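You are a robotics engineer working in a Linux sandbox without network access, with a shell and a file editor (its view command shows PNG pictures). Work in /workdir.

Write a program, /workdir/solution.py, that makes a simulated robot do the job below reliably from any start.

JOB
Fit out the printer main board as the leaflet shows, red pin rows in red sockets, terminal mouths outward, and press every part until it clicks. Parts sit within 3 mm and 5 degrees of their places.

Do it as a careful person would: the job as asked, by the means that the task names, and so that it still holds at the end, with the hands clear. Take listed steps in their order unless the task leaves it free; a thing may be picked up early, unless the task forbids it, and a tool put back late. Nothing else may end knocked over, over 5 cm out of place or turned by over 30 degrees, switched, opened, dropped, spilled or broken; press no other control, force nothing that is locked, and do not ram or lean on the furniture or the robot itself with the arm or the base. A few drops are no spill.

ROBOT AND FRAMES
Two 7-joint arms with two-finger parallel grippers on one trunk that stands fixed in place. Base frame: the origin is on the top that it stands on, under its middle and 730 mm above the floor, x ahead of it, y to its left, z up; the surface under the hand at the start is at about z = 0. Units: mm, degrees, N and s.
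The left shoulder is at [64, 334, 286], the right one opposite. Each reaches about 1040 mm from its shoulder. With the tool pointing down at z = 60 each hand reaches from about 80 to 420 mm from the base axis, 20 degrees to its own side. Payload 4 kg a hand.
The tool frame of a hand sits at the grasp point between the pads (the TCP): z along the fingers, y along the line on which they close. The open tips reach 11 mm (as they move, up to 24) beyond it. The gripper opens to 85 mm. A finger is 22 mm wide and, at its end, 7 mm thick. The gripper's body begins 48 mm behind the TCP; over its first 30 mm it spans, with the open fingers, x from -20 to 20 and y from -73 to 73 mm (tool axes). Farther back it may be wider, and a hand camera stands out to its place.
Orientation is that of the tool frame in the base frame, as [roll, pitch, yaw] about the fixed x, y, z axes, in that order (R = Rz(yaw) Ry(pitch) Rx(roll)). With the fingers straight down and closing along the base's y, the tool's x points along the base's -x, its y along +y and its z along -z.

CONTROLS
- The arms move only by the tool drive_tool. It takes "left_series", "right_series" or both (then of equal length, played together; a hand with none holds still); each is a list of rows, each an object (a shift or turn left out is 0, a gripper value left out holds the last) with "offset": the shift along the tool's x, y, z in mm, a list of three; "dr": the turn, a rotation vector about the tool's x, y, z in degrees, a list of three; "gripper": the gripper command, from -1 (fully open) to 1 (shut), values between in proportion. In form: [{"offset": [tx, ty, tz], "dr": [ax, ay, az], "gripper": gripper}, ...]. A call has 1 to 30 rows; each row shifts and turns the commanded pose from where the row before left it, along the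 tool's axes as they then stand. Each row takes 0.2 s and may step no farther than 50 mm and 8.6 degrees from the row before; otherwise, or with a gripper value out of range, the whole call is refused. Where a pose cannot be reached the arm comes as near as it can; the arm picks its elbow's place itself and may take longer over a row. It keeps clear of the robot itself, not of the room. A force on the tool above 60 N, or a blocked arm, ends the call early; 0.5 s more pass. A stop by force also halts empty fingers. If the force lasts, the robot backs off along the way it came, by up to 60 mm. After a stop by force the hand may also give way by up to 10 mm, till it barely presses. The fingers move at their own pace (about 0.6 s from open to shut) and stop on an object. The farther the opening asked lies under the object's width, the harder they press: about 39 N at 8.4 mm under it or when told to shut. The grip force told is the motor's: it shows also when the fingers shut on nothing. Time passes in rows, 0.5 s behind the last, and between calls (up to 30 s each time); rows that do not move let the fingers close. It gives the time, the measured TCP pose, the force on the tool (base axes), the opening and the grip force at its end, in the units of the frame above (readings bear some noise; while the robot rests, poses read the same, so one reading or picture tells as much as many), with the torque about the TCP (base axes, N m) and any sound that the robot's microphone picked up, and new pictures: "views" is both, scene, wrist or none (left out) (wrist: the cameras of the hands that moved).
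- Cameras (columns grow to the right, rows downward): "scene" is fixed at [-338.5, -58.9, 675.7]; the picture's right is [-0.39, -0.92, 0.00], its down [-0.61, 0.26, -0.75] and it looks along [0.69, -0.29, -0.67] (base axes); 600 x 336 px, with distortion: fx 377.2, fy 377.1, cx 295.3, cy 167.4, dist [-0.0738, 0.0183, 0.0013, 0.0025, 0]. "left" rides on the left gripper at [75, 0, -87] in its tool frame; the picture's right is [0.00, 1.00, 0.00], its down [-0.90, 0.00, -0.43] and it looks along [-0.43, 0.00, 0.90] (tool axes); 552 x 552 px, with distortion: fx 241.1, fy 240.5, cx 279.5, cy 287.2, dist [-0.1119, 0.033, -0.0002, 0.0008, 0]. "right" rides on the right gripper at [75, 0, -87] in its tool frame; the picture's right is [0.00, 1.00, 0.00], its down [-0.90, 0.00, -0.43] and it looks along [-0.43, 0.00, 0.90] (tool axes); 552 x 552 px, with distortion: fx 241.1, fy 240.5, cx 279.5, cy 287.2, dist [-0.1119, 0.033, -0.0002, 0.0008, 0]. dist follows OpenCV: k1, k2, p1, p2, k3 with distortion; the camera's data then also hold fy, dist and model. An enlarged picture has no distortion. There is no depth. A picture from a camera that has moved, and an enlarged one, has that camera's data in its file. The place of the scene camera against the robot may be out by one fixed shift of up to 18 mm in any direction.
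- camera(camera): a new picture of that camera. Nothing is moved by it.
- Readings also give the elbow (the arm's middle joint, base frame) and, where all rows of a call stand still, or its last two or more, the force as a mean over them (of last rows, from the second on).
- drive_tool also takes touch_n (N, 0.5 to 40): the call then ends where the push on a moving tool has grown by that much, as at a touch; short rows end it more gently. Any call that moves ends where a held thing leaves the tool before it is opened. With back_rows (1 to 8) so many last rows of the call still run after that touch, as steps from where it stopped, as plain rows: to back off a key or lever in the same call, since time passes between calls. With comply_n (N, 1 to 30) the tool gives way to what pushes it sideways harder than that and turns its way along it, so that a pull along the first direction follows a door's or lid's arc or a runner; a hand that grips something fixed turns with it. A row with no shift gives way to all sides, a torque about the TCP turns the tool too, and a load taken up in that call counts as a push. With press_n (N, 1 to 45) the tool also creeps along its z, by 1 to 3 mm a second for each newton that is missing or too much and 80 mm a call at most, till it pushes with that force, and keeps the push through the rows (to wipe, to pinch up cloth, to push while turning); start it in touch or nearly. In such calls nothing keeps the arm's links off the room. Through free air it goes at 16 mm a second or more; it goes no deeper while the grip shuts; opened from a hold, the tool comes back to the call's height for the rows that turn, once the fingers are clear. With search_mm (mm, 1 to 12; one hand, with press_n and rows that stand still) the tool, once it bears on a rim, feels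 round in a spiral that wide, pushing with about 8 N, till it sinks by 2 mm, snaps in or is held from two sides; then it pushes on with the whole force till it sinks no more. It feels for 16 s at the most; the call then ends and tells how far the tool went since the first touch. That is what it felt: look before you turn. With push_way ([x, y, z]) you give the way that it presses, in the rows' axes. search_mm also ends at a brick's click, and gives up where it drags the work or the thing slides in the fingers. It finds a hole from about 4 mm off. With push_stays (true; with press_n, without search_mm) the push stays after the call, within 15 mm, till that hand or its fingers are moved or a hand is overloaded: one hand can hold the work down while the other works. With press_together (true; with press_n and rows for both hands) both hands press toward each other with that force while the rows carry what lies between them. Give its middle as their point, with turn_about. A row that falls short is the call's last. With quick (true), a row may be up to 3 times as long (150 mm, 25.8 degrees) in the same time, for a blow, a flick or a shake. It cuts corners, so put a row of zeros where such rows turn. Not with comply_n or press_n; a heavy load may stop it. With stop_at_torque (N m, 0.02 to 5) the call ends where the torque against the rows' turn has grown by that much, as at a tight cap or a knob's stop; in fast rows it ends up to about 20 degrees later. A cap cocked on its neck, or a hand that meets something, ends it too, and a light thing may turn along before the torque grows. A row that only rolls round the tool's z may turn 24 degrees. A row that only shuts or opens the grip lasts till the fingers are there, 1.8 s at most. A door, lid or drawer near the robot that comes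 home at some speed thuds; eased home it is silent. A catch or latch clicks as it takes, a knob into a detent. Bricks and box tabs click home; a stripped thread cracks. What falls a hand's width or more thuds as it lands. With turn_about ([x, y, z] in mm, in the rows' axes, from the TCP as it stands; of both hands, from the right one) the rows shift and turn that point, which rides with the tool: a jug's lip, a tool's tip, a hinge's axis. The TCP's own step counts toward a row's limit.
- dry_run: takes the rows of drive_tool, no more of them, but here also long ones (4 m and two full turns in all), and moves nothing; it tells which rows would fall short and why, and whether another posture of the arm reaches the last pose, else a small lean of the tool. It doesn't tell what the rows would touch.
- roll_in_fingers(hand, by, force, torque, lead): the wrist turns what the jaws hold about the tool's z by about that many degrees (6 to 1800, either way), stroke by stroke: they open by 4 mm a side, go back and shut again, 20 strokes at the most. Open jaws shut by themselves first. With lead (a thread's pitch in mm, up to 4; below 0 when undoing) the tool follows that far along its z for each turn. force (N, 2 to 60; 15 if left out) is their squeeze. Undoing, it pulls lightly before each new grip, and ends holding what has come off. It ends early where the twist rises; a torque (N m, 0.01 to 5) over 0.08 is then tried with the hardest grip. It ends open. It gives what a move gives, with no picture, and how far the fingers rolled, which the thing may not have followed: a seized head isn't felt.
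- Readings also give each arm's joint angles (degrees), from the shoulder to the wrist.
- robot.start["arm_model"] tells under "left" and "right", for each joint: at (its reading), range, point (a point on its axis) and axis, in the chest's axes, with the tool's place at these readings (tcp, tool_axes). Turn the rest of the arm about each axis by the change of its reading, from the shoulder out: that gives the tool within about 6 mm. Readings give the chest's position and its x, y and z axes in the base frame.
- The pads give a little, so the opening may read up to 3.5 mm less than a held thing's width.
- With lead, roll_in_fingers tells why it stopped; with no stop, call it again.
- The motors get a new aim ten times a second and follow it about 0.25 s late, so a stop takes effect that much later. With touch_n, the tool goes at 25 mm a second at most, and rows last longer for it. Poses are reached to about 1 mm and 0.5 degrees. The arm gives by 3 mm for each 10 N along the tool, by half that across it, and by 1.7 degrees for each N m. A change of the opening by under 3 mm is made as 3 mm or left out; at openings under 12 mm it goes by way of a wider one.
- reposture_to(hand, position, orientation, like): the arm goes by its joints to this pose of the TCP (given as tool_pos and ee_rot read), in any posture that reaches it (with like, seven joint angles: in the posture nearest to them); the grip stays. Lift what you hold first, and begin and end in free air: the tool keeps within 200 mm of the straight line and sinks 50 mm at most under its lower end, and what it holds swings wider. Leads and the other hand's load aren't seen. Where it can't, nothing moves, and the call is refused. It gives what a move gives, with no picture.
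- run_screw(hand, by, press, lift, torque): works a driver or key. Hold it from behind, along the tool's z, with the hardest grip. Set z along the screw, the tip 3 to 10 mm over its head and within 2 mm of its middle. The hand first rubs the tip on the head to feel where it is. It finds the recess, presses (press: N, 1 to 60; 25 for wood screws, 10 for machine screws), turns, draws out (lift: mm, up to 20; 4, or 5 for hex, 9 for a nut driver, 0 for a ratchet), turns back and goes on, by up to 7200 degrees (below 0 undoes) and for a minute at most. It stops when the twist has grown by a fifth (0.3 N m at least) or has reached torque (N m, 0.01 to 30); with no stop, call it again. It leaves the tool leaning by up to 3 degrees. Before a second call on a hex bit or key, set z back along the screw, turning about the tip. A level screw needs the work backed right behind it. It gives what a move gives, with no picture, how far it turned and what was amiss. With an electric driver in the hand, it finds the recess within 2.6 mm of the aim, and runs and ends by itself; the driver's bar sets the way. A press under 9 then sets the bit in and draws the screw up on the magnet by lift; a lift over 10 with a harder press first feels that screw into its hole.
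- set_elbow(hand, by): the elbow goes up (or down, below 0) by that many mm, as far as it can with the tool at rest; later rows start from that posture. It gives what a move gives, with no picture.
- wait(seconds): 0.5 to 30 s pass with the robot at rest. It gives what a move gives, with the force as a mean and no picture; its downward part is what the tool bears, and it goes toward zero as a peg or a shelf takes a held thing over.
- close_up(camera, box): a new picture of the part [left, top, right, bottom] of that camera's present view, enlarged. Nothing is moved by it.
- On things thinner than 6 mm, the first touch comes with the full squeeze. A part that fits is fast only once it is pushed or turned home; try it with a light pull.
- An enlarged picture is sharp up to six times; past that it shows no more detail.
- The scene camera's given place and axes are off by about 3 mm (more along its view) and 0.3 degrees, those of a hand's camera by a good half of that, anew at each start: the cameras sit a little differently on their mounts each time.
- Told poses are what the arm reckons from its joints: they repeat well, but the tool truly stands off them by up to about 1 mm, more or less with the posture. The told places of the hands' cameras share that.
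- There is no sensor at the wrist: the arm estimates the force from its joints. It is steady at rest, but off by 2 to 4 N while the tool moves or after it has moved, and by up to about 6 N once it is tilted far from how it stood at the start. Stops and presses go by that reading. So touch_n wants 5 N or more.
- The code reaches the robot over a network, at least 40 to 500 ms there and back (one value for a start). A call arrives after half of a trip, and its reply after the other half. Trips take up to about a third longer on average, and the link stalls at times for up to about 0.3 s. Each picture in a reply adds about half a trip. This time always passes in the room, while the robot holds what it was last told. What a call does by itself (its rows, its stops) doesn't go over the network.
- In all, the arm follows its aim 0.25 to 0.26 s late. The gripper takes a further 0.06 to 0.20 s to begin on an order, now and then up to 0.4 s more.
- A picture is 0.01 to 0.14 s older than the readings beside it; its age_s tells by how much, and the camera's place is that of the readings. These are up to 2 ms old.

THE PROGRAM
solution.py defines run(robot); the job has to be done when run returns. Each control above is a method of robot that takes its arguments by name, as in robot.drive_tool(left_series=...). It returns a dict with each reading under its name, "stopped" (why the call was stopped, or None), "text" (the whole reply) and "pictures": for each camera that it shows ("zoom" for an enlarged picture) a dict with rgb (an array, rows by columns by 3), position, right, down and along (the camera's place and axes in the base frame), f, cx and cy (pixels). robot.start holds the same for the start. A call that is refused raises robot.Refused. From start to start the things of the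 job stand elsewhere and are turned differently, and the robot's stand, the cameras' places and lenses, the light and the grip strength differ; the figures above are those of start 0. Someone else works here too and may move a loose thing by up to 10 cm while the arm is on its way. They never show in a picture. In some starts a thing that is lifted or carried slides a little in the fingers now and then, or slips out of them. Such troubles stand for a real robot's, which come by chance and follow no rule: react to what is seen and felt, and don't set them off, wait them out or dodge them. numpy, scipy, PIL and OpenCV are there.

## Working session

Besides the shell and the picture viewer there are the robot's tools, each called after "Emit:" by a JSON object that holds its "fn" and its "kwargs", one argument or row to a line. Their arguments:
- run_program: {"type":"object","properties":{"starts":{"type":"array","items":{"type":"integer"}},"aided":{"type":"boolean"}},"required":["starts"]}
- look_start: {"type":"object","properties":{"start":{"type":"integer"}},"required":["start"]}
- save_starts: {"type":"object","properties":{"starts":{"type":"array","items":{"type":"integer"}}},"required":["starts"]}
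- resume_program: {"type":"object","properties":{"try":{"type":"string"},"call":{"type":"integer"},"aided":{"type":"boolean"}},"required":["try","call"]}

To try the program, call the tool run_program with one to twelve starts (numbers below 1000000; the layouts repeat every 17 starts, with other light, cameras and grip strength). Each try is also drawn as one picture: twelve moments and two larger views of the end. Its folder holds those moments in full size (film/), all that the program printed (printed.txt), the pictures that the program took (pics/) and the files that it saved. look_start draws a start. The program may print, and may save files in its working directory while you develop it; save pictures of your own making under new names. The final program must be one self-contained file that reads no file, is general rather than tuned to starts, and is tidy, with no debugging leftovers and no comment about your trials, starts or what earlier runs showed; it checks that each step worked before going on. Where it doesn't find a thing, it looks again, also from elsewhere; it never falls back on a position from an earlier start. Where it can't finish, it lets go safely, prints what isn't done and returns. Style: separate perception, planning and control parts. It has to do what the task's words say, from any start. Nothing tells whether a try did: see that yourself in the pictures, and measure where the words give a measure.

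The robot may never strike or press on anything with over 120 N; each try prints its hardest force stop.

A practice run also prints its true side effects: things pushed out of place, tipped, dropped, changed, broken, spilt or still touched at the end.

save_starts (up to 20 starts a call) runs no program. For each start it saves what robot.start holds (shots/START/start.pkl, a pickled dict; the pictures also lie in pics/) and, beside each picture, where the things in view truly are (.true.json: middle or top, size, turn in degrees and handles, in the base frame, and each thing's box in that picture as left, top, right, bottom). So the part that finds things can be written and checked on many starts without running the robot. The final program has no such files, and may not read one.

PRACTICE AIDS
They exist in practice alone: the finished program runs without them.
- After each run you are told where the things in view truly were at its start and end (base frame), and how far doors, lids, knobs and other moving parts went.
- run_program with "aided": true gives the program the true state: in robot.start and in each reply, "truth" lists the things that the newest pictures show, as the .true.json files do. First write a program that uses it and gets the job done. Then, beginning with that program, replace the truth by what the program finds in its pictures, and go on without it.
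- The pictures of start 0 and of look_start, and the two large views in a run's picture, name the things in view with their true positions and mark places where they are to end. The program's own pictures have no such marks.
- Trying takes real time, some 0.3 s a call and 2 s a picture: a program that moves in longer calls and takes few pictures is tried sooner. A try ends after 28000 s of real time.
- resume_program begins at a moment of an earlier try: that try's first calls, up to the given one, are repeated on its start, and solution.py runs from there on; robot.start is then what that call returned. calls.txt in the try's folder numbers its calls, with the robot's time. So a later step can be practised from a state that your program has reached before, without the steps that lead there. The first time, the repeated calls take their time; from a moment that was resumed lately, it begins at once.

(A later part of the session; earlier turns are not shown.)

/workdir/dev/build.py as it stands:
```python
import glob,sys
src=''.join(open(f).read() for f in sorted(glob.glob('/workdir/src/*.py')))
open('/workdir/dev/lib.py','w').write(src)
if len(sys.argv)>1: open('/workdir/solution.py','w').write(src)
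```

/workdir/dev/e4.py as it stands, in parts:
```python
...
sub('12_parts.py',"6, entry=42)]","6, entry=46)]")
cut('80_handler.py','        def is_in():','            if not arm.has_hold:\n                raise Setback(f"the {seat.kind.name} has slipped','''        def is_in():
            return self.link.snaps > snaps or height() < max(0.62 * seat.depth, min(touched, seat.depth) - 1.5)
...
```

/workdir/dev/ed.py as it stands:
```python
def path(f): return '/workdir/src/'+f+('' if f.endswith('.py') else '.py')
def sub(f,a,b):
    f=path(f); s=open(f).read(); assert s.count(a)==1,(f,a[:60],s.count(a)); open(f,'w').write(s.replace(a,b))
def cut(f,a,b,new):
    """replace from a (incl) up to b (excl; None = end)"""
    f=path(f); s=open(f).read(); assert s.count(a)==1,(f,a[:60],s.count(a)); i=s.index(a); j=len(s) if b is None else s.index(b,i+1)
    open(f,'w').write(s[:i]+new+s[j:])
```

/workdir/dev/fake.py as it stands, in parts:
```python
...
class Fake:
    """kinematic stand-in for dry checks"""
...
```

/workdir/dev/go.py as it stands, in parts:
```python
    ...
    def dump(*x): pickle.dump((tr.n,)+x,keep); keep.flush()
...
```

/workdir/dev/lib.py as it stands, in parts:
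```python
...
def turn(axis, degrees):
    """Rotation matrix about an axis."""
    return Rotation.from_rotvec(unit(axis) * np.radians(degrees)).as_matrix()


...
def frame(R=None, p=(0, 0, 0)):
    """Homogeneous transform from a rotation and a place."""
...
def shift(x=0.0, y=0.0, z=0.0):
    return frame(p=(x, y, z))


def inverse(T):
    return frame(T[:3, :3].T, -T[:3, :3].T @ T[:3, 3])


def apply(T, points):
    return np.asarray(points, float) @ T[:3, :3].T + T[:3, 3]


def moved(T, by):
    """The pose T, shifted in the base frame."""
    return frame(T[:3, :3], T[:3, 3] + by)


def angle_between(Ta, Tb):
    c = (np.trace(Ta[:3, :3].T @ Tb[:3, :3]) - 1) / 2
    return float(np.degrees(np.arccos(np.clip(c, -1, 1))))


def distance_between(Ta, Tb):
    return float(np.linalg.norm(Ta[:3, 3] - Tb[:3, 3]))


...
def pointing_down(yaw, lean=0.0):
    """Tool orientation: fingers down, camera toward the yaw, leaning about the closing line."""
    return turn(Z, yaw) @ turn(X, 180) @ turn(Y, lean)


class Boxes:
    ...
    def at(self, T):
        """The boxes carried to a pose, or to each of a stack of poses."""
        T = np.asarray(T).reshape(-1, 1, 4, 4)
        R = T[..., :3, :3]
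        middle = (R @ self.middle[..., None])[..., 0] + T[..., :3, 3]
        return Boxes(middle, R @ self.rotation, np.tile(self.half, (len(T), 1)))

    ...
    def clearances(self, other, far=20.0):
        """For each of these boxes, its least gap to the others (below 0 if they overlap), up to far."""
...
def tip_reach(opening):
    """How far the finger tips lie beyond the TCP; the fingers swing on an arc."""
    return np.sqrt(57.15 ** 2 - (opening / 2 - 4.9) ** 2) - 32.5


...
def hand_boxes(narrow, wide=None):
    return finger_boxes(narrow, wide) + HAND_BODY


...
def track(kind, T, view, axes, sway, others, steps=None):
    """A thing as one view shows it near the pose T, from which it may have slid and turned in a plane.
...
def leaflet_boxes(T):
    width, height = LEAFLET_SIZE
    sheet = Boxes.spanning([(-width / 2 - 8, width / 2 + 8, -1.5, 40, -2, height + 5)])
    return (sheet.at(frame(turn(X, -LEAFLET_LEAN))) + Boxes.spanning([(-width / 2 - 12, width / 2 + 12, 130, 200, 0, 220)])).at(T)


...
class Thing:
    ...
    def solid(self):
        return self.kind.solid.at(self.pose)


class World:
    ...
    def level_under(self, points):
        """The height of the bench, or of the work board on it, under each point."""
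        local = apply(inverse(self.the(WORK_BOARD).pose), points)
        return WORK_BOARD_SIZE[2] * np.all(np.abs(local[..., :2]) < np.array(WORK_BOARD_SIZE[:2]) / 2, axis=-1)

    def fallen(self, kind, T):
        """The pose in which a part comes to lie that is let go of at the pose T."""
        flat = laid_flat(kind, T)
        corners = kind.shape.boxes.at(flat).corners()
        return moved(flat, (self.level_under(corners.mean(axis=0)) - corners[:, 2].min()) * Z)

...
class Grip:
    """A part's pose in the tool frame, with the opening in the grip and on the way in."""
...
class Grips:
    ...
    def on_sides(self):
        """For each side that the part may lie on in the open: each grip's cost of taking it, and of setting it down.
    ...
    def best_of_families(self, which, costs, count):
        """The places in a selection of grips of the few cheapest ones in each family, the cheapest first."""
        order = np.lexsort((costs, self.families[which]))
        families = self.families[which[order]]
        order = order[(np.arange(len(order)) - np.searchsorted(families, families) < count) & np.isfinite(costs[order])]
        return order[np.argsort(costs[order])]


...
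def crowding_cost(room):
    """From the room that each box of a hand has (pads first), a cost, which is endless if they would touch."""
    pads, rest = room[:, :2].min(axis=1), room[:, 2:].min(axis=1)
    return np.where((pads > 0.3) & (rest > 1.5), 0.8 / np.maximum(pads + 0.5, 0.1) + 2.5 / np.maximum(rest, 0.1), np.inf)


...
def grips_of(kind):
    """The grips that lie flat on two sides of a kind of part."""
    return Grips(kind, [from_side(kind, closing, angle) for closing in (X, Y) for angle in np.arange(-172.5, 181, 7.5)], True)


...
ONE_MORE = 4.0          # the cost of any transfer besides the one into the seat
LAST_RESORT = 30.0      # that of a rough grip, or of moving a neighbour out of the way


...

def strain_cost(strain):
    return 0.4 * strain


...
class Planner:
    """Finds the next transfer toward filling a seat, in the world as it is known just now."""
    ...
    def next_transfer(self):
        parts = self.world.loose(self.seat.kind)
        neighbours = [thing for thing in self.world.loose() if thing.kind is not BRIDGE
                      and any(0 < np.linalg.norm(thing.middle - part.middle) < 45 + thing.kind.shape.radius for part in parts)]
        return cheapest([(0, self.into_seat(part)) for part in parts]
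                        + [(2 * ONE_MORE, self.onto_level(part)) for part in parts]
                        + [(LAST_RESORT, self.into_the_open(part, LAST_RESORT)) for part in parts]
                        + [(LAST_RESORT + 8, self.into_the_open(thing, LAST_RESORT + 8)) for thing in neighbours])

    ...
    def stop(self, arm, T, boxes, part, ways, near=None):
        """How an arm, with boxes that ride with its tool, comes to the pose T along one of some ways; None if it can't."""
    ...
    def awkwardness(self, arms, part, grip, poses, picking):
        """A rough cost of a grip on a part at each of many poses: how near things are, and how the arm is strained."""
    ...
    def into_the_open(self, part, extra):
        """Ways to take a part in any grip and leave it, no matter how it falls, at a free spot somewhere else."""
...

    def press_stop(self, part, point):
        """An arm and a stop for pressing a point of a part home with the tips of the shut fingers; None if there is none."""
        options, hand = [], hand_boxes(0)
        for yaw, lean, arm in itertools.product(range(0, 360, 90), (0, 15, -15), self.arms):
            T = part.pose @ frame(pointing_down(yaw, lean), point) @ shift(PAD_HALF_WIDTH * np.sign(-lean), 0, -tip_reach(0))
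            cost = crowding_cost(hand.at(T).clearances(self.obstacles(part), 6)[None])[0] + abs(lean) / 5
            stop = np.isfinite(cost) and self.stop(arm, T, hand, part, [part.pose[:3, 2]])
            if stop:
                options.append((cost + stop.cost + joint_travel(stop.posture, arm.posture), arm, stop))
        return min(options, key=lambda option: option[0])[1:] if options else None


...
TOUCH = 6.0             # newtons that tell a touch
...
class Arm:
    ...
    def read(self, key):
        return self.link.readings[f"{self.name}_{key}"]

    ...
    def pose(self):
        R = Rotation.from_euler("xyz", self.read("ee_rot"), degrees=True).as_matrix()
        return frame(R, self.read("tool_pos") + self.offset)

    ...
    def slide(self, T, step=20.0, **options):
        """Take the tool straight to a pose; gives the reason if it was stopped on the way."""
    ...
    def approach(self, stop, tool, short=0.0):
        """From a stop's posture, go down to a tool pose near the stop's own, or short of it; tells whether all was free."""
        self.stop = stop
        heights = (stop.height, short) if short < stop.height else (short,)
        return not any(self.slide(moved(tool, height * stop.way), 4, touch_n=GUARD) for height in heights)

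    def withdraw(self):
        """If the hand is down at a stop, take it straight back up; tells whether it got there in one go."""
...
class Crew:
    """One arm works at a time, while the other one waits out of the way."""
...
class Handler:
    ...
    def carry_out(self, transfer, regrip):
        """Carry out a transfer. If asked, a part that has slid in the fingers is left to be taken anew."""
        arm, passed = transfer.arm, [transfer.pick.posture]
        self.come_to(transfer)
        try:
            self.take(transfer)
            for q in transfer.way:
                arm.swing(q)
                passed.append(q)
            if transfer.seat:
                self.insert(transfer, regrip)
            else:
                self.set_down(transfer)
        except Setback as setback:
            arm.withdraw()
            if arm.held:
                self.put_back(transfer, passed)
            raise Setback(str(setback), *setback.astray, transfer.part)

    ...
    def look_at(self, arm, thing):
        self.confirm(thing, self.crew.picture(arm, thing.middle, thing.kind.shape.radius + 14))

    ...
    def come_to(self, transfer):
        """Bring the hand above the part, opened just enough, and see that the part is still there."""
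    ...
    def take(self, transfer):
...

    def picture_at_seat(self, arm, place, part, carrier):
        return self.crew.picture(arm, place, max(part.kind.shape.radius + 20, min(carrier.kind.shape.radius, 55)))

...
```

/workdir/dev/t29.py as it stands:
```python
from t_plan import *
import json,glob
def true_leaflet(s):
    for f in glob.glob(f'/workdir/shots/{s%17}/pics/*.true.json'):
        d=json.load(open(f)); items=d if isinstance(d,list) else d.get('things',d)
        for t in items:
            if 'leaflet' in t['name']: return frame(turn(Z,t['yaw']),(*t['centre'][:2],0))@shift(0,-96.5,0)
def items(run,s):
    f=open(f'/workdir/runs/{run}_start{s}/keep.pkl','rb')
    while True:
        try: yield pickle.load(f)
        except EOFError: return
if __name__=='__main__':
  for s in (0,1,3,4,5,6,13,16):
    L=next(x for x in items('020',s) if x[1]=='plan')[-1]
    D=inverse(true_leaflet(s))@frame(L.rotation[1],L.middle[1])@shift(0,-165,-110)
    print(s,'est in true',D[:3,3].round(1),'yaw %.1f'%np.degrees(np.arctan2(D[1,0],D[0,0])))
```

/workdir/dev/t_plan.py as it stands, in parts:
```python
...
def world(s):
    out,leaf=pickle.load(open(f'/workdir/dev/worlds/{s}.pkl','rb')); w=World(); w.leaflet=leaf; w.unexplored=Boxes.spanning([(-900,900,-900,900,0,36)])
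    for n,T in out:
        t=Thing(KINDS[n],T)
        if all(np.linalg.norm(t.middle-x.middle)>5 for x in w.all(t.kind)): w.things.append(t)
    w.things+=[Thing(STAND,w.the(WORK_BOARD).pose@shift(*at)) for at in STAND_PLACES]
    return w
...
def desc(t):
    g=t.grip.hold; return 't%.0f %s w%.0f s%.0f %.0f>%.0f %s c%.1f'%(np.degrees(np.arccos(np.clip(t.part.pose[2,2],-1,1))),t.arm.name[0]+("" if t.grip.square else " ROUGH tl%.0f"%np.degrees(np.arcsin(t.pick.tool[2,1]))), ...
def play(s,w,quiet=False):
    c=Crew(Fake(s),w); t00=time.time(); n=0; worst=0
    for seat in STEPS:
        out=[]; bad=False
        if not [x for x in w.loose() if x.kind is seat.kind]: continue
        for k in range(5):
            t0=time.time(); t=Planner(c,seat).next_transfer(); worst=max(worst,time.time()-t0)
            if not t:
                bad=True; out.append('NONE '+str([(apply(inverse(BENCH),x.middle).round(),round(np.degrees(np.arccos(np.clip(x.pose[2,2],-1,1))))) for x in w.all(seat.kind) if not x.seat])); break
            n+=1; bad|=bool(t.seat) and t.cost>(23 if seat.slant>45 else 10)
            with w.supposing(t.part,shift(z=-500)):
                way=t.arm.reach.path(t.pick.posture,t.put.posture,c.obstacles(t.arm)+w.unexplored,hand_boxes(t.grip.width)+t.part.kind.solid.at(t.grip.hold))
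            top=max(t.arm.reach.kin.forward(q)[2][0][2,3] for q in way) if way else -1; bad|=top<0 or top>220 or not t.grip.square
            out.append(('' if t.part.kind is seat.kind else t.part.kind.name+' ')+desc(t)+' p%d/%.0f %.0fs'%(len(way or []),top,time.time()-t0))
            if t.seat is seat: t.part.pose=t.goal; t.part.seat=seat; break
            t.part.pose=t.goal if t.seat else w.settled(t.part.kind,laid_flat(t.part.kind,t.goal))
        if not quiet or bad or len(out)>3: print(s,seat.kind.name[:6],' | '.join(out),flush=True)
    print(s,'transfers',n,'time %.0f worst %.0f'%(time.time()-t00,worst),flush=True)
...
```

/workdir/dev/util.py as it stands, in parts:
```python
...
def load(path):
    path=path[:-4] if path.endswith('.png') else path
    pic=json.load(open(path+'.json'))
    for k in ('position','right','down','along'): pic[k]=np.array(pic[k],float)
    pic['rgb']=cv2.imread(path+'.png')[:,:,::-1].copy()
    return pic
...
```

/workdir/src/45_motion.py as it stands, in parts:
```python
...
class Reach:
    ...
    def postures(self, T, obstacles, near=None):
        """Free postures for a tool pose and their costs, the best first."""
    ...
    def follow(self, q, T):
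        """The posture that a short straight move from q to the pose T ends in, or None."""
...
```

```bash
cd /workdir/dev && cat > e6.py <<'E'
from ed import *
sub('27_find','-1.5, 40, -2, height + 5','-2.5, 40, -2, height + 5')
sub('55_plan','''def strain_cost(strain):''','''class Drag(Transfer):
    """The tips of the shut fingers bear on a part and draw it along the level that it lies on."""


def strain_cost(strain):''')
sub('55_plan','''LAST_RESORT = 30.0      # that of a rough grip, or of moving a neighbour out of the way
''','''LAST_RESORT = 30.0      # that of a drag or a rough grip, or of moving a neighbour out of the way
''')
sub('55_plan','''                        + [(LAST_RESORT, self.into_the_open(part, LAST_RESORT)) for part in parts]
''','''                        + [(LAST_RESORT, self.dragged(part)) for part in parts]
                        + [(LAST_RESORT + 8, self.into_the_open(part, LAST_RESORT + 8)) for part in parts]
''')
sub('55_plan','''+ [(LAST_RESORT + 8, self.into_the_open(thing, LAST_RESORT + 8)) for thing in neighbours])''','''+ [(LAST_RESORT + 12, self.into_the_open(thing, LAST_RESORT + 12)) for thing in neighbours])''')
sub('55_plan','''    def press_stop(self, part, point):''','''    def dragged(self, part):
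        """Ways to draw a part along and turn it under the finger tips, to where the pads can take it."""
        grips, hand, obstacles = grips_of(part.kind), hand_boxes(0), self.obstacles(part)
        corners, shares = part.kind.shape.boxes.at(part.pose).corners(), np.linspace(0, 1, 6)
        top = shift(*corners[corners[:, 2] > corners[:, 2].max() - 0.5].mean(axis=0))
        moves = [(length * turn(Z, heading) @ X, spin) for length in (3, 12, 25, 45, 70) for heading in range(0, 360, 20)
                 for spin in range(-80, 81, 20)]
        tracks = np.array([[top @ frame(turn(Z, share * spin), share * step) @ inverse(top) for share in shares] for step, spin in moves])
        room = part.solid.at(shift(z=2) @ tracks).clearances(obstacles, 3).reshape(len(moves), len(shares), -1).min(axis=2)
        free = np.nonzero(room.min(axis=1) > np.minimum(room[:, 0], 1) - 1.5)[0]
        goals = tracks[free, -1] @ part.pose
        taking = grips.on_sides[np.argmax(np.array(part.kind.rests) @ part.pose[2, :3])][0]
        onward = [grips.costs[i] + self.awkwardness(self.arms, part, grips[i], goals, True)
                  for i in grips.best_of_families(grips.every, grips.costs + taking, 1)[:6]]
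        costs = LAST_RESORT + np.min(onward, axis=0) + [np.linalg.norm(moves[i][0]) / 50 + abs(moves[i][1]) / 60 for i in free]
        costs[self.world.level_under(apply_all(goals, part.kind.shape.middle)) != self.world.level_under(part.middle)] = np.inf

        def by_goal(track, cost):
            for yaw, aside in itertools.product(range(0, 360, 30), itertools.product((0, -4, 4), repeat=2)):
                tool = top @ frame(pointing_down(yaw)) @ shift(*aside, -tip_reach(0))
                crowding = crowding_cost(hand.at(track @ tool).clearances(obstacles, 6).reshape(len(track), -1)).max()
                for arm in self.arms:
                    yield cost + crowding + np.linalg.norm(aside) / 4, by_arm(arm, tool, track[-1], cost + crowding + np.linalg.norm(aside) / 4)

        def by_arm(arm, tool, move, cost):
            pick = self.stop(arm, tool, hand, part, [Z])
            put = pick and self.stop(arm, move @ tool, hand, part, [Z], pick.posture)
            if put and arm.reach.follow(pick.posture, moved(put.tool, pick.height * Z)) is not None:
                drag = Drag(arm, part, Grip(inverse(tool) @ part.pose, 0, 0, False), pick, put, move @ part.pose, cost)
                yield drag.cost, drag

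        for i in np.argsort(costs)[:8]:
            yield costs[i], by_goal(tracks[free[i]], costs[i])

    def press_stop(self, part, point):''')
sub('55_plan','apply_all(goals, part.kind.shape.middle)','(goals @ (*part.kind.shape.middle, 1))[:, :3]')
sub('80_handler','''        self.come_to(transfer)
        try:
            self.take(transfer)
''','''        self.come_to(transfer)
        if isinstance(transfer, Drag):
            return self.drag(transfer)
        try:
            self.take(transfer)
''')
sub('80_handler','''    def picture_at_seat(self''','''    def drag(self, transfer):
        """Draw a part along under the finger tips, and see where it has got to."""
        arm, part = transfer.arm, transfer.part
        tool = part.pose @ transfer.grip.tool
        if arm.approach(transfer.pick, tool, 6) and arm.slide(moved(tool, -6 * Z), 1, touch_n=TOUCH):
            held = inverse(arm.pose) @ part.pose
            arm.slide(moved(transfer.put.tool, (arm.aim - transfer.put.tool)[2, 3] * Z), 2.5, press_n=TOUCH + 1)
            part.pose = self.world.fallen(part.kind, arm.pose @ held)
        arm.withdraw()
        self.look_at(arm, part)

    def picture_at_seat(self''')
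E
python3 e6.py; python3 build.py; cat > mk2.py <<'E'
from t29 import *
for s in range(17):
    out,leaf=pickle.load(open(f'/workdir/dev/worlds/{s}.pkl','rb'))
    pickle.dump((out,leaflet_boxes(true_leaflet(s)@shift(2,1,0))),open(f'/workdir/dev/worlds/{s}.pkl','wb'))
E
python3 mk2.py; python3 - <<'E'
import re
s=open('t_plan.py').read()
s=s.replace('''" ROUGH tl%.0f"%np.degrees(np.arcsin(t.pick.tool[2,1]))''','''" DRAG %.0fmm %.0fdeg"%(distance_between(t.pick.tool,t.put.tool),angle_between(t.pick.tool,t.put.tool)) if isinstance(t,Drag) else " ROUGH tl%.0f"%np.degrees(np.arcsin(t.pick.tool[2,1]))''')
s=s.replace("for k in range(5):","for k in range(6):")
open('t_plan.py','w').write(s)
E
export OMP_NUM_THREADS=1; (python3 t_plan.py q 2 4 9 > a.txt 2>&1 & python3 t_plan.py q 11 15 14 > b.txt 2>&1; wait); cat a.txt b.txt; sed -n '/def follow/,/^    def [a-z]*(/p' ../src/45_motion.py
```

```text
2 yellow orange terminal t90 l ROUGH tl0 w22 s90 -12>-12 [513 -28] c47.2 p1/80 6s | NONE [(array([ 458., -134.,    2.]), 87)]
2 transfers 23 time 40 worst 6
4 steppe t104 l DRAG 12mm 0deg w0 s104 -0>-0 [ 75 164] c33.1 p0/-1 7s | t104 l w20 s105 1>1 [140  85] c23.9 p1/80 1s | t104 l w20 s60 -44>54 [152  86] c14.1 p2/90 1s | t0 l w13 s0 -0>0 board c2.9 p2/120 0s
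4 red fu t87 r DRAG 25mm 0deg w0 s87 -0>-0 [499 104] c34.7 p0/-1 6s | t87 r w19 s82 4>-2 [543   5] c25.5 p1/79 1s | t87 r w19 s23 64>-23 board c12.8 p3/90 0s
4 yellow t87 r w19 s30 57>-30 stand c23.0 p2/90 0s | t0 l w5 s8 8>8 board c3.8 p3/120 0s
4 transfers 27 time 49 worst 15
9 steppe t104 l ROUGH tl-0 w28 s104 -0>-0 [166  89] c45.6 p1/78 2s | t104 l w20 s105 -1>-1 [205  90] c23.0 p1/80 1s | t104 l w20 s68 -37>62 [121  80] c14.3 p2/131 1s | t0 l w13 s0 -0>-0 board c2.9 p2/120 0s
9 transfers 27 time 26 worst 2
11 yellow green terminal t90 l ROUGH tl0 w24 s102 -12>-12 [479 -29] c47.8 p1/80 3s | NONE [(array([ 416., -124.,    2.]), 87)]
11 transfers 22 time 31 worst 4
15 red fu NONE [(array([444., 124.,   2.]), 87)]
15 transfers 21 time 23 worst 3
14 steppe t68 l DRAG 3mm 20deg w0 s68 -0>-0 [ 88 144] c33.5 p1/78 4s | t104 l w20 s75 -29>63 [136  80] c22.0 p2/90 1s | t0 l w13 s0 0>-0 board c2.8 p2/120 0s
14 yellow t87 r w19 s45 42>-45 stand c25.9 p4/109 0s | t0 r w5 s0 -0>0 board c3.7 p2/120 0s
14 transfers 22 time 22 worst 4
    def follow(self, q, T):
        """The posture that a short straight move from q to the pose T ends in, or None."""
        found = self.kin.backward(T, q[2] + np.radians([0, -4, 4, -8, 8]))[0]
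        found = found[(self.kin.margin(found) > 3) & (found[:, 3] > np.radians(10))]
        if not len(found):
            return None
        best = found[np.argmin(np.abs(found - q).sum(axis=1))]
        return best if np.abs(best - q).max() < np.radians(45) else None

    def swing_clear(self, qa, qb, obstacles, hand, ceiling):
        """Whether the arm may go from one posture to another straight by its joints, its tool under a ceiling."""
        count = int(np.degrees(np.abs(qb - qa).max()) / 2) + 2
        q = qa + np.linspace(0, 1, count)[1:, None] * (qb - qa)
        T = self.kin.forward(np.vstack([qa, q]))[2]
        p = T[:, :3, 3]
        chord = unit(p[-1] - p[0])
        along = np.clip((p - p[0]) @ chord, 0, np.linalg.norm(p[-1] - p[0]))
        if (np.linalg.norm(p - p[0] - along[:, None] * chord, axis=1).max() > 120 or p[:, 2].max() > ceiling
                or p[:, 2].min() < min(p[0, 2], p[-1, 2]) - 25 or T[:, 2, 2].max() > 0.1):
            return False
        solid = obstacles + self.base
        first = hand.at(T[0]).clearances(solid, TRAVEL_MARGIN + 1).min()
        needed = np.minimum(TRAVEL_MARGIN, first - 0.5 + np.linalg.norm(p[1:] - p[0], axis=1) * 0.1)
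        least_slack = min(0, self.slack(qa[None], obstacles)[0] - 0.5)
        for some in (slice(None, None, 4), slice(None)):
            room = hand.at(T[1:][some]).clearances(solid, TRAVEL_MARGIN + 1).reshape(-1, len(hand)).min(axis=1)
            if (room < needed[some]).any() or self.slack(q[some], obstacles).min() < least_slack:
                return False
        return True

    def carried(self, q, place):
```

```bash
cd /workdir/dev && cat > t31.py <<'E'
from top import *
ims=[]
for s,kind in ((2,YELLOW_FUSE),(11,YELLOW_FUSE),(15,RED_FUSE)):
    w=world(s); c=Crew(Fake(s),w); p=w.all(kind)[0]; P=Planner(c,[x for x in STEPS if x.kind is kind][0])
    g=P.dragged(p); L=list(g); fr=None
    print(s,[round(x[0],1) for x in L])
    for cost,o in L[:3]:
        oo=list(o); fin=[x for x in oo if np.isfinite(x[0])]; print('  ',len(oo),len(fin),sum(bool(list(x[1])) for x in fin[:30]))
    ims.append(top(w,apply(inverse(BENCH),p.middle),90,400))
cv2.imwrite('o.png',np.hstack(ims))
E
OMP_NUM_THREADS=1 python3 t31.py
```

```text
2 [np.float64(35.3), np.float64(35.3), np.float64(35.3), np.float64(35.4), np.float64(35.4), np.float64(35.4), np.float64(35.4), np.float64(35.5)]
   216 216 0
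   216 162 0
   216 216 0
11 [np.float64(33.1), np.float64(33.3), np.float64(33.4), np.float64(33.4), np.float64(33.4), np.float64(33.5), np.float64(33.5), np.float64(33.5)]
   216 14 0
   216 18 0
   216 12 0
15 [np.float64(35.7), np.float64(36.2), np.float64(inf), np.float64(inf), np.float64(inf), np.float64(inf), np.float64(inf), np.float64(inf)]
   216 0 0
   216 0 0
   216 0 0
```

View /workdir/dev/o.png

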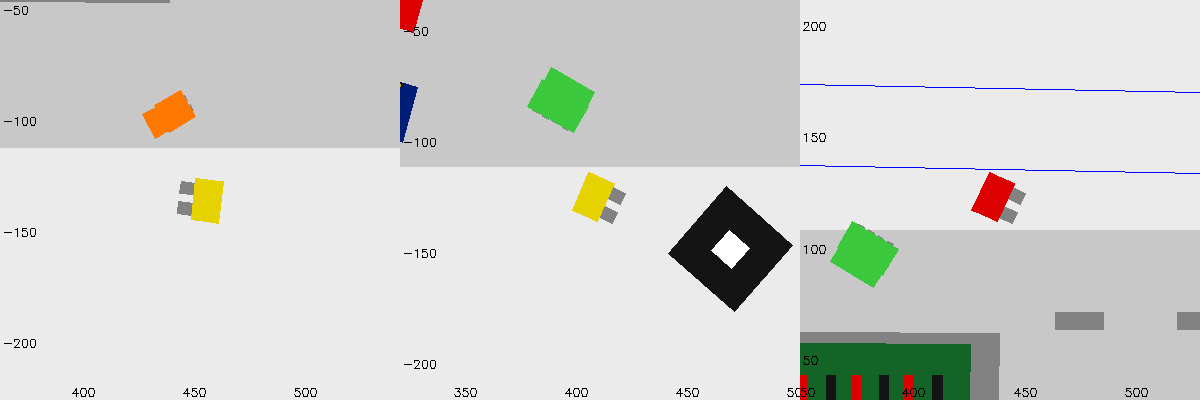

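```bash
cd /workdir/dev && sed -n 1,75p ../src/45_motion.py; cat > t32.py <<'E'
from top import *
for s,kind in ((2,YELLOW_FUSE),(11,YELLOW_FUSE),(15,RED_FUSE)):
    w=world(s); c=Crew(Fake(s),w); p=w.all(kind)[0]; P=Planner(c,[x for x in STEPS if x.kind is kind][0])
    for arm in P.arms:
      for lean in (0,15,-15,30,-30):
        o=[]
        for yaw in range(0,360,30):
            T=frame(pointing_down(yaw,lean),p.middle+3*Z)@shift(z=-tip_reach(0))
            o.append('%d%s'%(len(arm.reach.postures(T,c.obstacles(arm,p))[0]),'*' if P.stop(arm,T,hand_boxes(0),p,[Z]) else ''))
        print(s,arm.name,lean,*o)
E
OMP_NUM_THREADS=1 python3 t32.py
```

```text
# ======================================================================
# Planning: collision-free postures and paths
# ======================================================================

TWISTS = np.radians(np.arange(-160, 161, 10.0))
TRAVEL_MARGIN = 8.0
# ways to try: their height, into how many pieces they are cut, and how many detours may be tried
LOW_WAYS = (0, 1, 0), (90, 4, 0), (120, 4, 0), (120, 8, 40), (180, 6, 60)
ALL_WAYS = LOW_WAYS + ((340, 4, 100), (500, 2, 150))


def joint_travel(qa, qb):
    """A cost for going from one posture to another."""
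    change = np.abs(qa - qb)
    return change.max(axis=-1) / 3 + change[..., :6].sum(axis=-1) / 5


class Reach:
    """Which postures of one arm are free, and paths between them."""

    def __init__(self, kinematics):
        self.kin = kinematics
        x, y, z = kinematics.shoulder
        self.base = Boxes.column(x, y, 53, 0, z - 110) + Boxes.column(x, y, 66, z - 110, z + 55)
        self.random = np.random.default_rng(0)

    def links(self, q):
        """Balls along the upper arm and the forearm, their radii, and the tool poses."""
        elbow, wrist, T = self.kin.forward(q)
        up, fore = np.array([0.2, 0.4, 0.6, 0.8, 1.0]), np.array([0.25, 0.5, 0.75, 1.0])
        shoulder = self.kin.shoulder
        balls = np.concatenate([shoulder + up[:, None] * (elbow - shoulder)[:, None],
                                elbow[:, None] + fore[:, None] * (wrist - elbow)[:, None]], axis=1)
        return balls, np.array([62, 58, 58, 62, 72, 60, 52, 50, 60.0]), T

    def limbs(self, q):
        """Boxes around the arm without its hand, at one posture."""
        (elbow,), (wrist,), _ = self.kin.forward(q)
        return sum((Boxes((a + b) / 2, aligning(Z, b - a), (75, 75, np.linalg.norm(b - a) / 2 + 70))
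                    for a, b in ((self.kin.shoulder, elbow), (elbow, wrist))), self.base)

    def body(self, q):
        """The whole arm at one posture, as an obstacle for the other one."""
        return self.limbs(q) + hand_boxes(FULL_OPENING).at(self.kin.forward(q)[2]).grown(20)

    def slack(self, q, obstacles):
        """How much more room than they need the links have from the obstacles, and the hand from its own arm."""
        balls, radii, T = self.links(q)
        room = obstacles.distances(balls).min(axis=1).reshape(len(q), -1) - radii
        own = self.base.distances(balls[:, 6:]).min(axis=1).reshape(len(q), -1) - radii[6:]
        hand = HAND_BALLS[:, :3] @ T[:, :3, :3].transpose(0, 2, 1) + T[:, None, :3, 3]
        fold = (np.linalg.norm(hand[:, :, None] - balls[:, None, :4], axis=3)
                - HAND_BALLS[:, 3, None] - radii[:4]).min(axis=(1, 2))
        return np.minimum(np.minimum(room.min(axis=1), own.min(axis=1)) - TRAVEL_MARGIN, fold - 5)

    def strain(self, q):
        """How awkward postures are: near a stop or a stretched wrist, or with the elbow swung out."""
        elbow, wrist, _ = self.kin.forward(q)
        line = unit(wrist - self.kin.shoulder)
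        out = elbow - self.kin.shoulder
        out = unit(out - line * np.sum(out * line, axis=1, keepdims=True))
        up = unit(Z - line * line[:, 2:])
        swing = np.degrees(np.arccos(np.clip(np.sum(out * up, axis=1), -1, 1)))
        d = np.degrees(np.abs(q))
        return ((swing / 35) ** 2 + (np.maximum(25 - self.kin.margin(q), 0) / 14) ** 2
                + (np.maximum(25 - d[:, 5], 0) / 9) ** 2 + (np.maximum(30 - d[:, 3], 0) / 10) ** 2
                + (np.maximum(d[:, 2] - 90, 0) / 70) ** 2)

    def solutions(self, T, twists):
        """For each of a stack of tool poses, some postures and their strains, which are endless if they are of no use."""
        q = self.kin.backward(T, twists)
        usable = (self.kin.margin(q) > 4) & (np.abs(q[..., 5]) > np.radians(10)) & (q[..., 3] > np.radians(16))
        strains = np.full(usable.shape, np.inf)
        strains[usable] = self.strain(q[usable])
        return q, np.where(strains < 7, strains, np.inf)
2 left 0 0 0 0 0 0 0 0 0 0 0 0 0
2 left 15 0 0 0 0 0 0 0 0 51* 21 0 0
2 left -15 0 0 51* 21 0 0 0 0 0 0 0 0
2 left 30 0 0 0 0 0 0 0 0 59* 41* 0 0
2 left -30 0 0 59* 41* 0 0 0 0 0 0 0 0
2 right 0 0 0 0 0 0 0 0 0 0 0 0 0
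2 right 15 0 0 0 0 35* 58* 51* 0 0 0 0 0
2 right -15 51* 0 0 0 0 0 0 0 0 0 35* 59*
2 right 30 0 0 0 58* 53* 55* 58* 61* 8* 0 0 0
2 right -30 58* 61* 8* 0 0 0 0 0 0 58* 53* 57*
11 left 0 0 0 0 0 0 0 0 0 0 0 0 0
11 left 15 0 0 0 0 0 0 0 63* 42* 0 0 0
11 left -15 0 63* 42* 0 0 0 0 0 0 0 0 0
11 left 30 0 0 0 0 0 0 0 60* 50* 39 0 0
11 left -30 0 60* 50* 39 0 0 0 0 0 0 0 0
11 right 0 0 0 0 0 0 0 0 0 0 0 0 0
11 right 15 0 0 0 0 0 0 0 0 0 0 0 0
11 right -15 0 0 0 0 0 0 0 0 0 0 0 0
11 right 30 0 0 0 27* 53* 57* 58* 53* 0 0 0 0
11 right -30 59* 53* 0 0 0 0 0 0 0 27* 53* 58*
15 left 0 57 57 57 54 52 45 57 57* 57* 54 53 45
15 left 15 59* 61* 63* 16 0 0 57 45 43 45 48 43
15 left -15 57 45 43 45 47 43 59* 61* 63* 16 0 0
15 left 30 44* 54* 0 0 0 0 0 0 0 0 32 36
15 left -30 0 0 0 0 32 36 44* 54* 0 0 0 0
15 right 0 52 52 50 47 53 49 52 52* 50* 47 53 49
15 right 15 42* 46* 52* 64* 56 53 53 48 42 37 46 42
15 right -15 53 49 42 37 46 42 42* 46* 52* 64* 56 53
15 right 30 0 0 19* 46* 51 56 0 0 0 0 34 29
15 right -30 0 0 0 0 34 29 0 0 19* 46* 51 56
```

```bash
cd /workdir && grep -n -A12 "PLAN.*ROUGH" runs/020_start*/trace.txt | cut -c1-210 | head -60
```

```text
runs/020_start13/trace.txt:406:  # PLAN stepper driver stepper driver t104 l ROUGH tl0 w26 s102 -36>-36 [266  15] c37.0 [ 174. -139.    7.] 5s
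runs/020_start13/trace.txt-407-266 t666.5 r2021 reposture r   -> p[ 271.7 -654.6  373.4] F[-2.1 -0.9  2.5] gap 26.5 
runs/020_start13/trace.txt-408-267 t671.0 r2031 reposture r   -> p[ 259.1 -659.9  339.9] F[-0.5  0.6  0.3] gap 26.5 
runs/020_start13/trace.txt-409-268 t674.5 r2041 reposture l   -> p[286.9 170.3 360. ] F[-1.1  0.5 -1.2] gap 27.3 
runs/020_start13/trace.txt-410-269 t680.3 r2053 reposture l   -> p[  47.2 -135.8  313.7] F[ 0.6  1.9 -0.2] gap 27.3 
runs/020_start13/trace.txt-411-270 t681.7 r2056 reposture l   -> p[  75.1 -128.4  144.2] F[ 0.4  1.8 -0.3] gap 27.3 
runs/020_start13/trace.txt-412-271 t683.5 r2059 reposture l   -> p[  17.1 -221.4   76.4] F[ 1.1  1.7 -1.2] gap 27.3 
runs/020_start13/trace.txt-413-272 t684.5 r2061 drive_too l 1 rows [0 0 0] g[0.25]  -> p[  17.3 -221.1   76.3] F[ 0.5  2.  -0.9] gap 31.9 
runs/020_start13/trace.txt-414-273 t684.5 r2063 close_up l  {'box': [233, 193, 328, 289]} -> p[  17.3 -221.1   76.3] F[ 0.5  2.  -0.9] gap 31.9 
runs/020_start13/trace.txt-415-    {'5.62 times; it has an f, cx and cy of its own': ''}
runs/020_start13/trace.txt-416-  # track stepper driver m 0.81 s 0.68  step [-0.22, 0.03, 0.4] [0.1, -0.1, -0.3] err [1.1  0.87 0.28] tilt 104/104 pre [1.02 0.42 0.14] tilt 104/104
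runs/020_start13/trace.txt-417-274 t685.6 r2066 drive_too l 1 rows [ 0.09  0.44 -0.14] g[] {'touch_n': 9.0} -> p[  17.3 -221.1   76.4] F[ 0.6  2.  -1. ] gap 31.9 
runs/020_start13/trace.txt-418-275 t688.8 r2075 drive_too l 13 rows [29.59 -0.11 40.31] g[] {'touch_n': 9.0} -> p[  16.9 -220.2   26.7] F[-0.6  1.3 -0.5] gap 31.9 
--
runs/020_start13/trace.txt:499:  # PLAN stepper driver stepper driver t180 l ROUGH tl12 w26 s163 -17>-17 [260  24] c38.2 [ 201. -115.   11.] 3s
runs/020_start13/trace.txt-500-329 t810.6 r2514 reposture r   -> p[ 259.3 -660.5  340.1] F[0.2 1.4 0.3] gap 26.5 
runs/020_start13/trace.txt-501-330 t813.8 r2527 reposture l   -> p[279.  124.8 334.3] F[-0.3  0.5 -0.7] gap 27.3 
runs/020_start13/trace.txt-502-331 t819.5 r2548 reposture l   -> p[122.9 -77.3 182.7] F[-0.6 -0.8 -1.7] gap 27.3 
runs/020_start13/trace.txt-503-332 t822.7 r2559 reposture l   -> p[  47.5 -214.4   83.5] F[-1.4  0.2 -1.6] gap 27.3 
runs/020_start13/trace.txt-504-333 t823.7 r2562 drive_too l 1 rows [0 0 0] g[0.25]  -> p[  47.7 -214.3   83.6] F[-1.4  0.1 -1.2] gap 31.9 
runs/020_start13/trace.txt-505-334 t823.7 r2564 close_up l  {'box': [234, 222, 326, 314]} -> p[  47.7 -214.3   83.6] F[-1.4  0.1 -1.2] gap 31.9 
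runs/020_start13/trace.txt-506-    {'5.92 times; it has an f, cx and cy of its own': ''}
runs/020_start13/trace.txt-507-  # track stepper driver m 0.87 s 0.74  step [1.49, 0.71, -0.02] [-0.3, -0.0, -0.2] err [0.54 0.56 0.02] tilt 180/180 pre [-0.02 -1.02  0.  ] tilt 180/180
runs/020_start13/trace.txt-508-335 t825.1 r2568 drive_too l 1 rows [ 1.49 -0.14 -0.39] g[] {'touch_n': 9.0} -> p[  48.4 -212.7   83.6] F[-1.2  0.1 -0.4] gap 31.9 
runs/020_start13/trace.txt-509-336 t828.3 r2580 drive_too l 13 rows [ 5.08 -0.22 49.74] g[] {'touch_n': 9.0} -> p[  55.9 -221.2   35.1] F[ 0.   0.9 -0.5] gap 31.9 
runs/020_start13/trace.txt-510-337 t829.5 r2587 drive_too l 1 rows [0 0 0] g[1.0]  -> p[  56.1 -221.1   35.1] F[-0.3  1.  -0.1] gap 25.2 
runs/020_start13/trace.txt-511-338 t831.5 r2597 drive_too l 7 rows [ -5.06   0.22 -49.54] g[]  -> p[  48.4 -212.    83.5] F[-0.6  0.7 -1.4] gap 25.2 
--
runs/020_start4/trace.txt:512:  # PLAN stepper driver stepper driver t104 l ROUGH tl-0 w24 s104 0>0 [201  59] c35.7 [ 136. -118.    7.] 2s
runs/020_start4/trace.txt-513-339 t1053.4 r3681 reposture r   -> p[ 269.1 -298.8  194. ] F[-0.7  1.4 -1.3] gap 27.2 
runs/020_start4/trace.txt-514-340 t1057.5 r3693 reposture r   -> p[ 259.2 -659.5  340.2] F[-0.1  0.7 -0.1] gap 27.2 
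runs/020_start4/trace.txt-515-341 t1062.9 r3715 reposture l   -> p[355.  121.5 327.5] F[-0.1  0.8 -0.6] gap 26.5 
runs/020_start4/trace.txt-516-342 t1069.3 r3739 reposture l   -> p[167.9  37.2 257.7] F[ 0.6  0.2 -0.8] gap 26.5 
runs/020_start4/trace.txt-517-343 t1077.6 r3770 reposture l   -> p[   7.9 -185.    75.1] F[ 0.8  0.3 -0.6] gap 26.5 
runs/020_start4/trace.txt-518-344 t1079.1 r3775 drive_too l 1 rows [0 0 0] g[0.29]  -> p[   8.1 -185.1   75.2] F[ 0.8  0.3 -0.7] gap 29.5 
runs/020_start4/trace.txt-519-345 t1079.1 r3777 close_up l  {'box': [234, 235, 326, 327]} -> p[   8.1 -185.1   75.2] F[ 0.8  0.3 -0.7] gap 29.5 
runs/020_start4/trace.txt-520-    {'5.93 times; it has an f, cx and cy of its own': ''}
runs/020_start4/trace.txt-521-  # track stepper driver m 0.86 s 0.62  step [-0.07, 0.75, 0.15] [-0.2, -0.3, -0.2] err [1.35 0.33 0.23] tilt 104/104 pre [ 0.75 -0.2   0.14] tilt 104/104
runs/020_start4/trace.txt-522-346 t1080.8 r3783 drive_too l 1 rows [ 0.8   0.1  -0.07] g[] {'touch_n': 9.0} -> p[   8.5 -184.    75.2] F[ 0.5  0.3 -1.3] gap 29.5 
runs/020_start4/trace.txt-523-347 t1084.1 r3792 drive_too l 13 rows [ 0.1  -0.24 50.  ] g[] {'touch_n': 9.0} -> p[   8.3 -184.4   25.6] F[-0.9 -0.5  0.8] gap 29.5 
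runs/020_start4/trace.txt-524-348 t1085.6 r3798 drive_too l 1 rows [0 0 0] g[1.0]  -> p[   8.4 -184.3   25.7] F[-1.5 -0.3  0.1] gap 22.0 
--
runs/020_start5/trace.txt:435:  # PLAN stepper driver stepper driver t107 l ROUGH tl0 w28 s106 24>24 [116  28] c35.8 [66. 92.  9.] 2s
runs/020_start5/trace.txt-436-284 t798.5 r2511 reposture l   -> p[ 217.5 -139.7  120.1] F[-1.6  0.2  0.6] gap 26.8 
runs/020_start5/trace.txt-437-285 t801.7 r2523 reposture l   -> p[176.1 -77.1 128.7] F[0.6 0.1 0.8] gap 26.8 
runs/020_start5/trace.txt-438-286 t806.8 r2543 reposture l   -> p[ 197.2 -109.   120.8] F[-1.1 -0.6  1.5] gap 26.8 
runs/020_start5/trace.txt-439-287 t811.8 r2561 reposture l   -> p[113.2  17.3 150.7] F[-2.   0.9  0.4] gap 26.8 
runs/020_start5/trace.txt-440-288 t813.1 r2566 drive_too l 1 rows [0 0 0] g[0.2]  -> p[113.3  17.3 150.7] F[-1.9  0.9  0.5] gap 34.1 
runs/020_start5/trace.txt-441-289 t813.1 r2568 close_up l  {'box': [232, 262, 324, 354]} -> p[113.3  17.3 150.7] F[-1.9  0.9  0.5] gap 34.1 
runs/020_start5/trace.txt-442-    {'5.92 times; it has an f, cx and cy of its own': ''}
runs/020_start5/trace.txt-443-  # track stepper driver m 0.70 s 0.68  step [0.13, 0.29, -1.26] [0.1, -0.0, -0.1] err [1.45 0.84 0.56] tilt 107/107 pre [ 1.28 -0.45  0.44] tilt 107/107
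runs/020_start5/trace.txt-444-290 t815.0 r2573 drive_too l 1 rows [ 0.15  1.31 -0.16] g[] {'touch_n': 9.0} -> p[113.   18.5 150.6] F[-1.   0.8  0.1] gap 34.1 
runs/020_start5/trace.txt-445-291 t821.8 r2597 drive_too l 30 rows [-48.89   0.17 109.59] g[] {'touch_n': 9.0} -> p[111.8  18.6  29.4] F[0.2 0.4 0.4] gap 34.1 
runs/020_start5/trace.txt-446-292 t823.0 r2603 drive_too l 1 rows [0 0 0] g[1.0]  -> p[112.1  18.4  30.3] F[0.3 0.6 1.1] gap 22.8 
runs/020_start5/trace.txt-447-293 t826.9 r2622 drive_too l 15 rows [  48.84   -0.17 -109.49] g[]  -> p[111.3  18.6 150. ] F[0.6 0.1 0. ] gap 22.8 
--
runs/020_start5/trace.txt:544:  # PLAN stepper driver stepper driver t107 l ROUGH tl12 w24 s86 -27>-27 [197  10] c38.7 [ 247. -129.    9.] 2s
runs/020_start5/trace.txt-545-357 t980.7 r3318 reposture l   -> p[ 350.5 -159.3   96.2] F[-1.5  0.4  1.9] gap 26.8 
runs/020_start5/trace.txt-546-358 t987.0 r3339 reposture l   -> p[166.4 -52.1 108.8] F[-1.   1.9  1.1] gap 26.8 
runs/020_start5/trace.txt-547-359 t990.8 r3353 reposture l   -> p[  90.7 -229.4   84.5] F[0.6 1.2 2.2] gap 26.8 
```

```bash
cd /workdir && grep -h -A17 "PLAN.*fuse.*ROUGH" runs/020_start*/trace.txt | cut -c1-190 | grep -v "reposture\|times; it" | head -40
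```

```text
  # PLAN yellow fuse yellow fuse t87 l ROUGH tl-0 w20 s87 0>0 [227  15] c37.7 [467. -31.  14.] 1s
480 t1227.5 r4458 drive_too l 1 rows [0 0 0] g[0.39]  -> p[ 303.9 -347.4   76.8] F[ 0.3 -0.5  0.5] gap 25.8 
481 t1227.5 r4461 close_up l  {'box': [234, 238, 326, 330]} -> p[ 303.9 -347.4   76.8] F[ 0.3 -0.5  0.5] gap 25.8 
  # track yellow fuse m 0.99 s 0.83  step [-0.16, 0.16, -0.51] [-0.0, -0.8, -0.6] err [-0.8  -1.03  0.3 ] tilt 87/87 pre [-0.7  -0.44  0.17] tilt 87/87
482 t1229.3 r4465 drive_too l 1 rows [ 0.07  0.45 -0.03] g[] {'touch_n': 9.0} -> p[ 303.8 -347.5   77.1] F[ 0.5 -0.3  1. ] gap 25.8 
483 t1232.2 r4474 drive_too l 10 rows [-0.39  0.02 40.  ] g[] {'touch_n': 9.0} -> p[ 304.  -347.4   36.4] F[-0.4 -0.5  1.2] gap 25.8 
484 t1233.7 r4481 drive_too l 1 rows [0 0 0] g[1.0]  -> p[ 304.6 -347.6   41. ] F[0.6 1.8 6.7] gap 0.0 
485 t1235.5 r4491 drive_too l 1 rows [0 0 0] g[0.39]  -> p[ 304.5 -347.3   41. ] F[1.1 0.5 0.1] gap 25.8 
  # SETBACK the fingers did not close on the yellow fuse
486 t1237.4 r4497 drive_too l 5 rows [  0.39  -0.02 -39.92] g[]  -> p[ 304.2 -347.8   77.3] F[-0.5  0.2 -2.1] gap 25.8 
  # SETBACK the fingers did not close on the yellow fuse
  # Traceback (most recent call last):
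```

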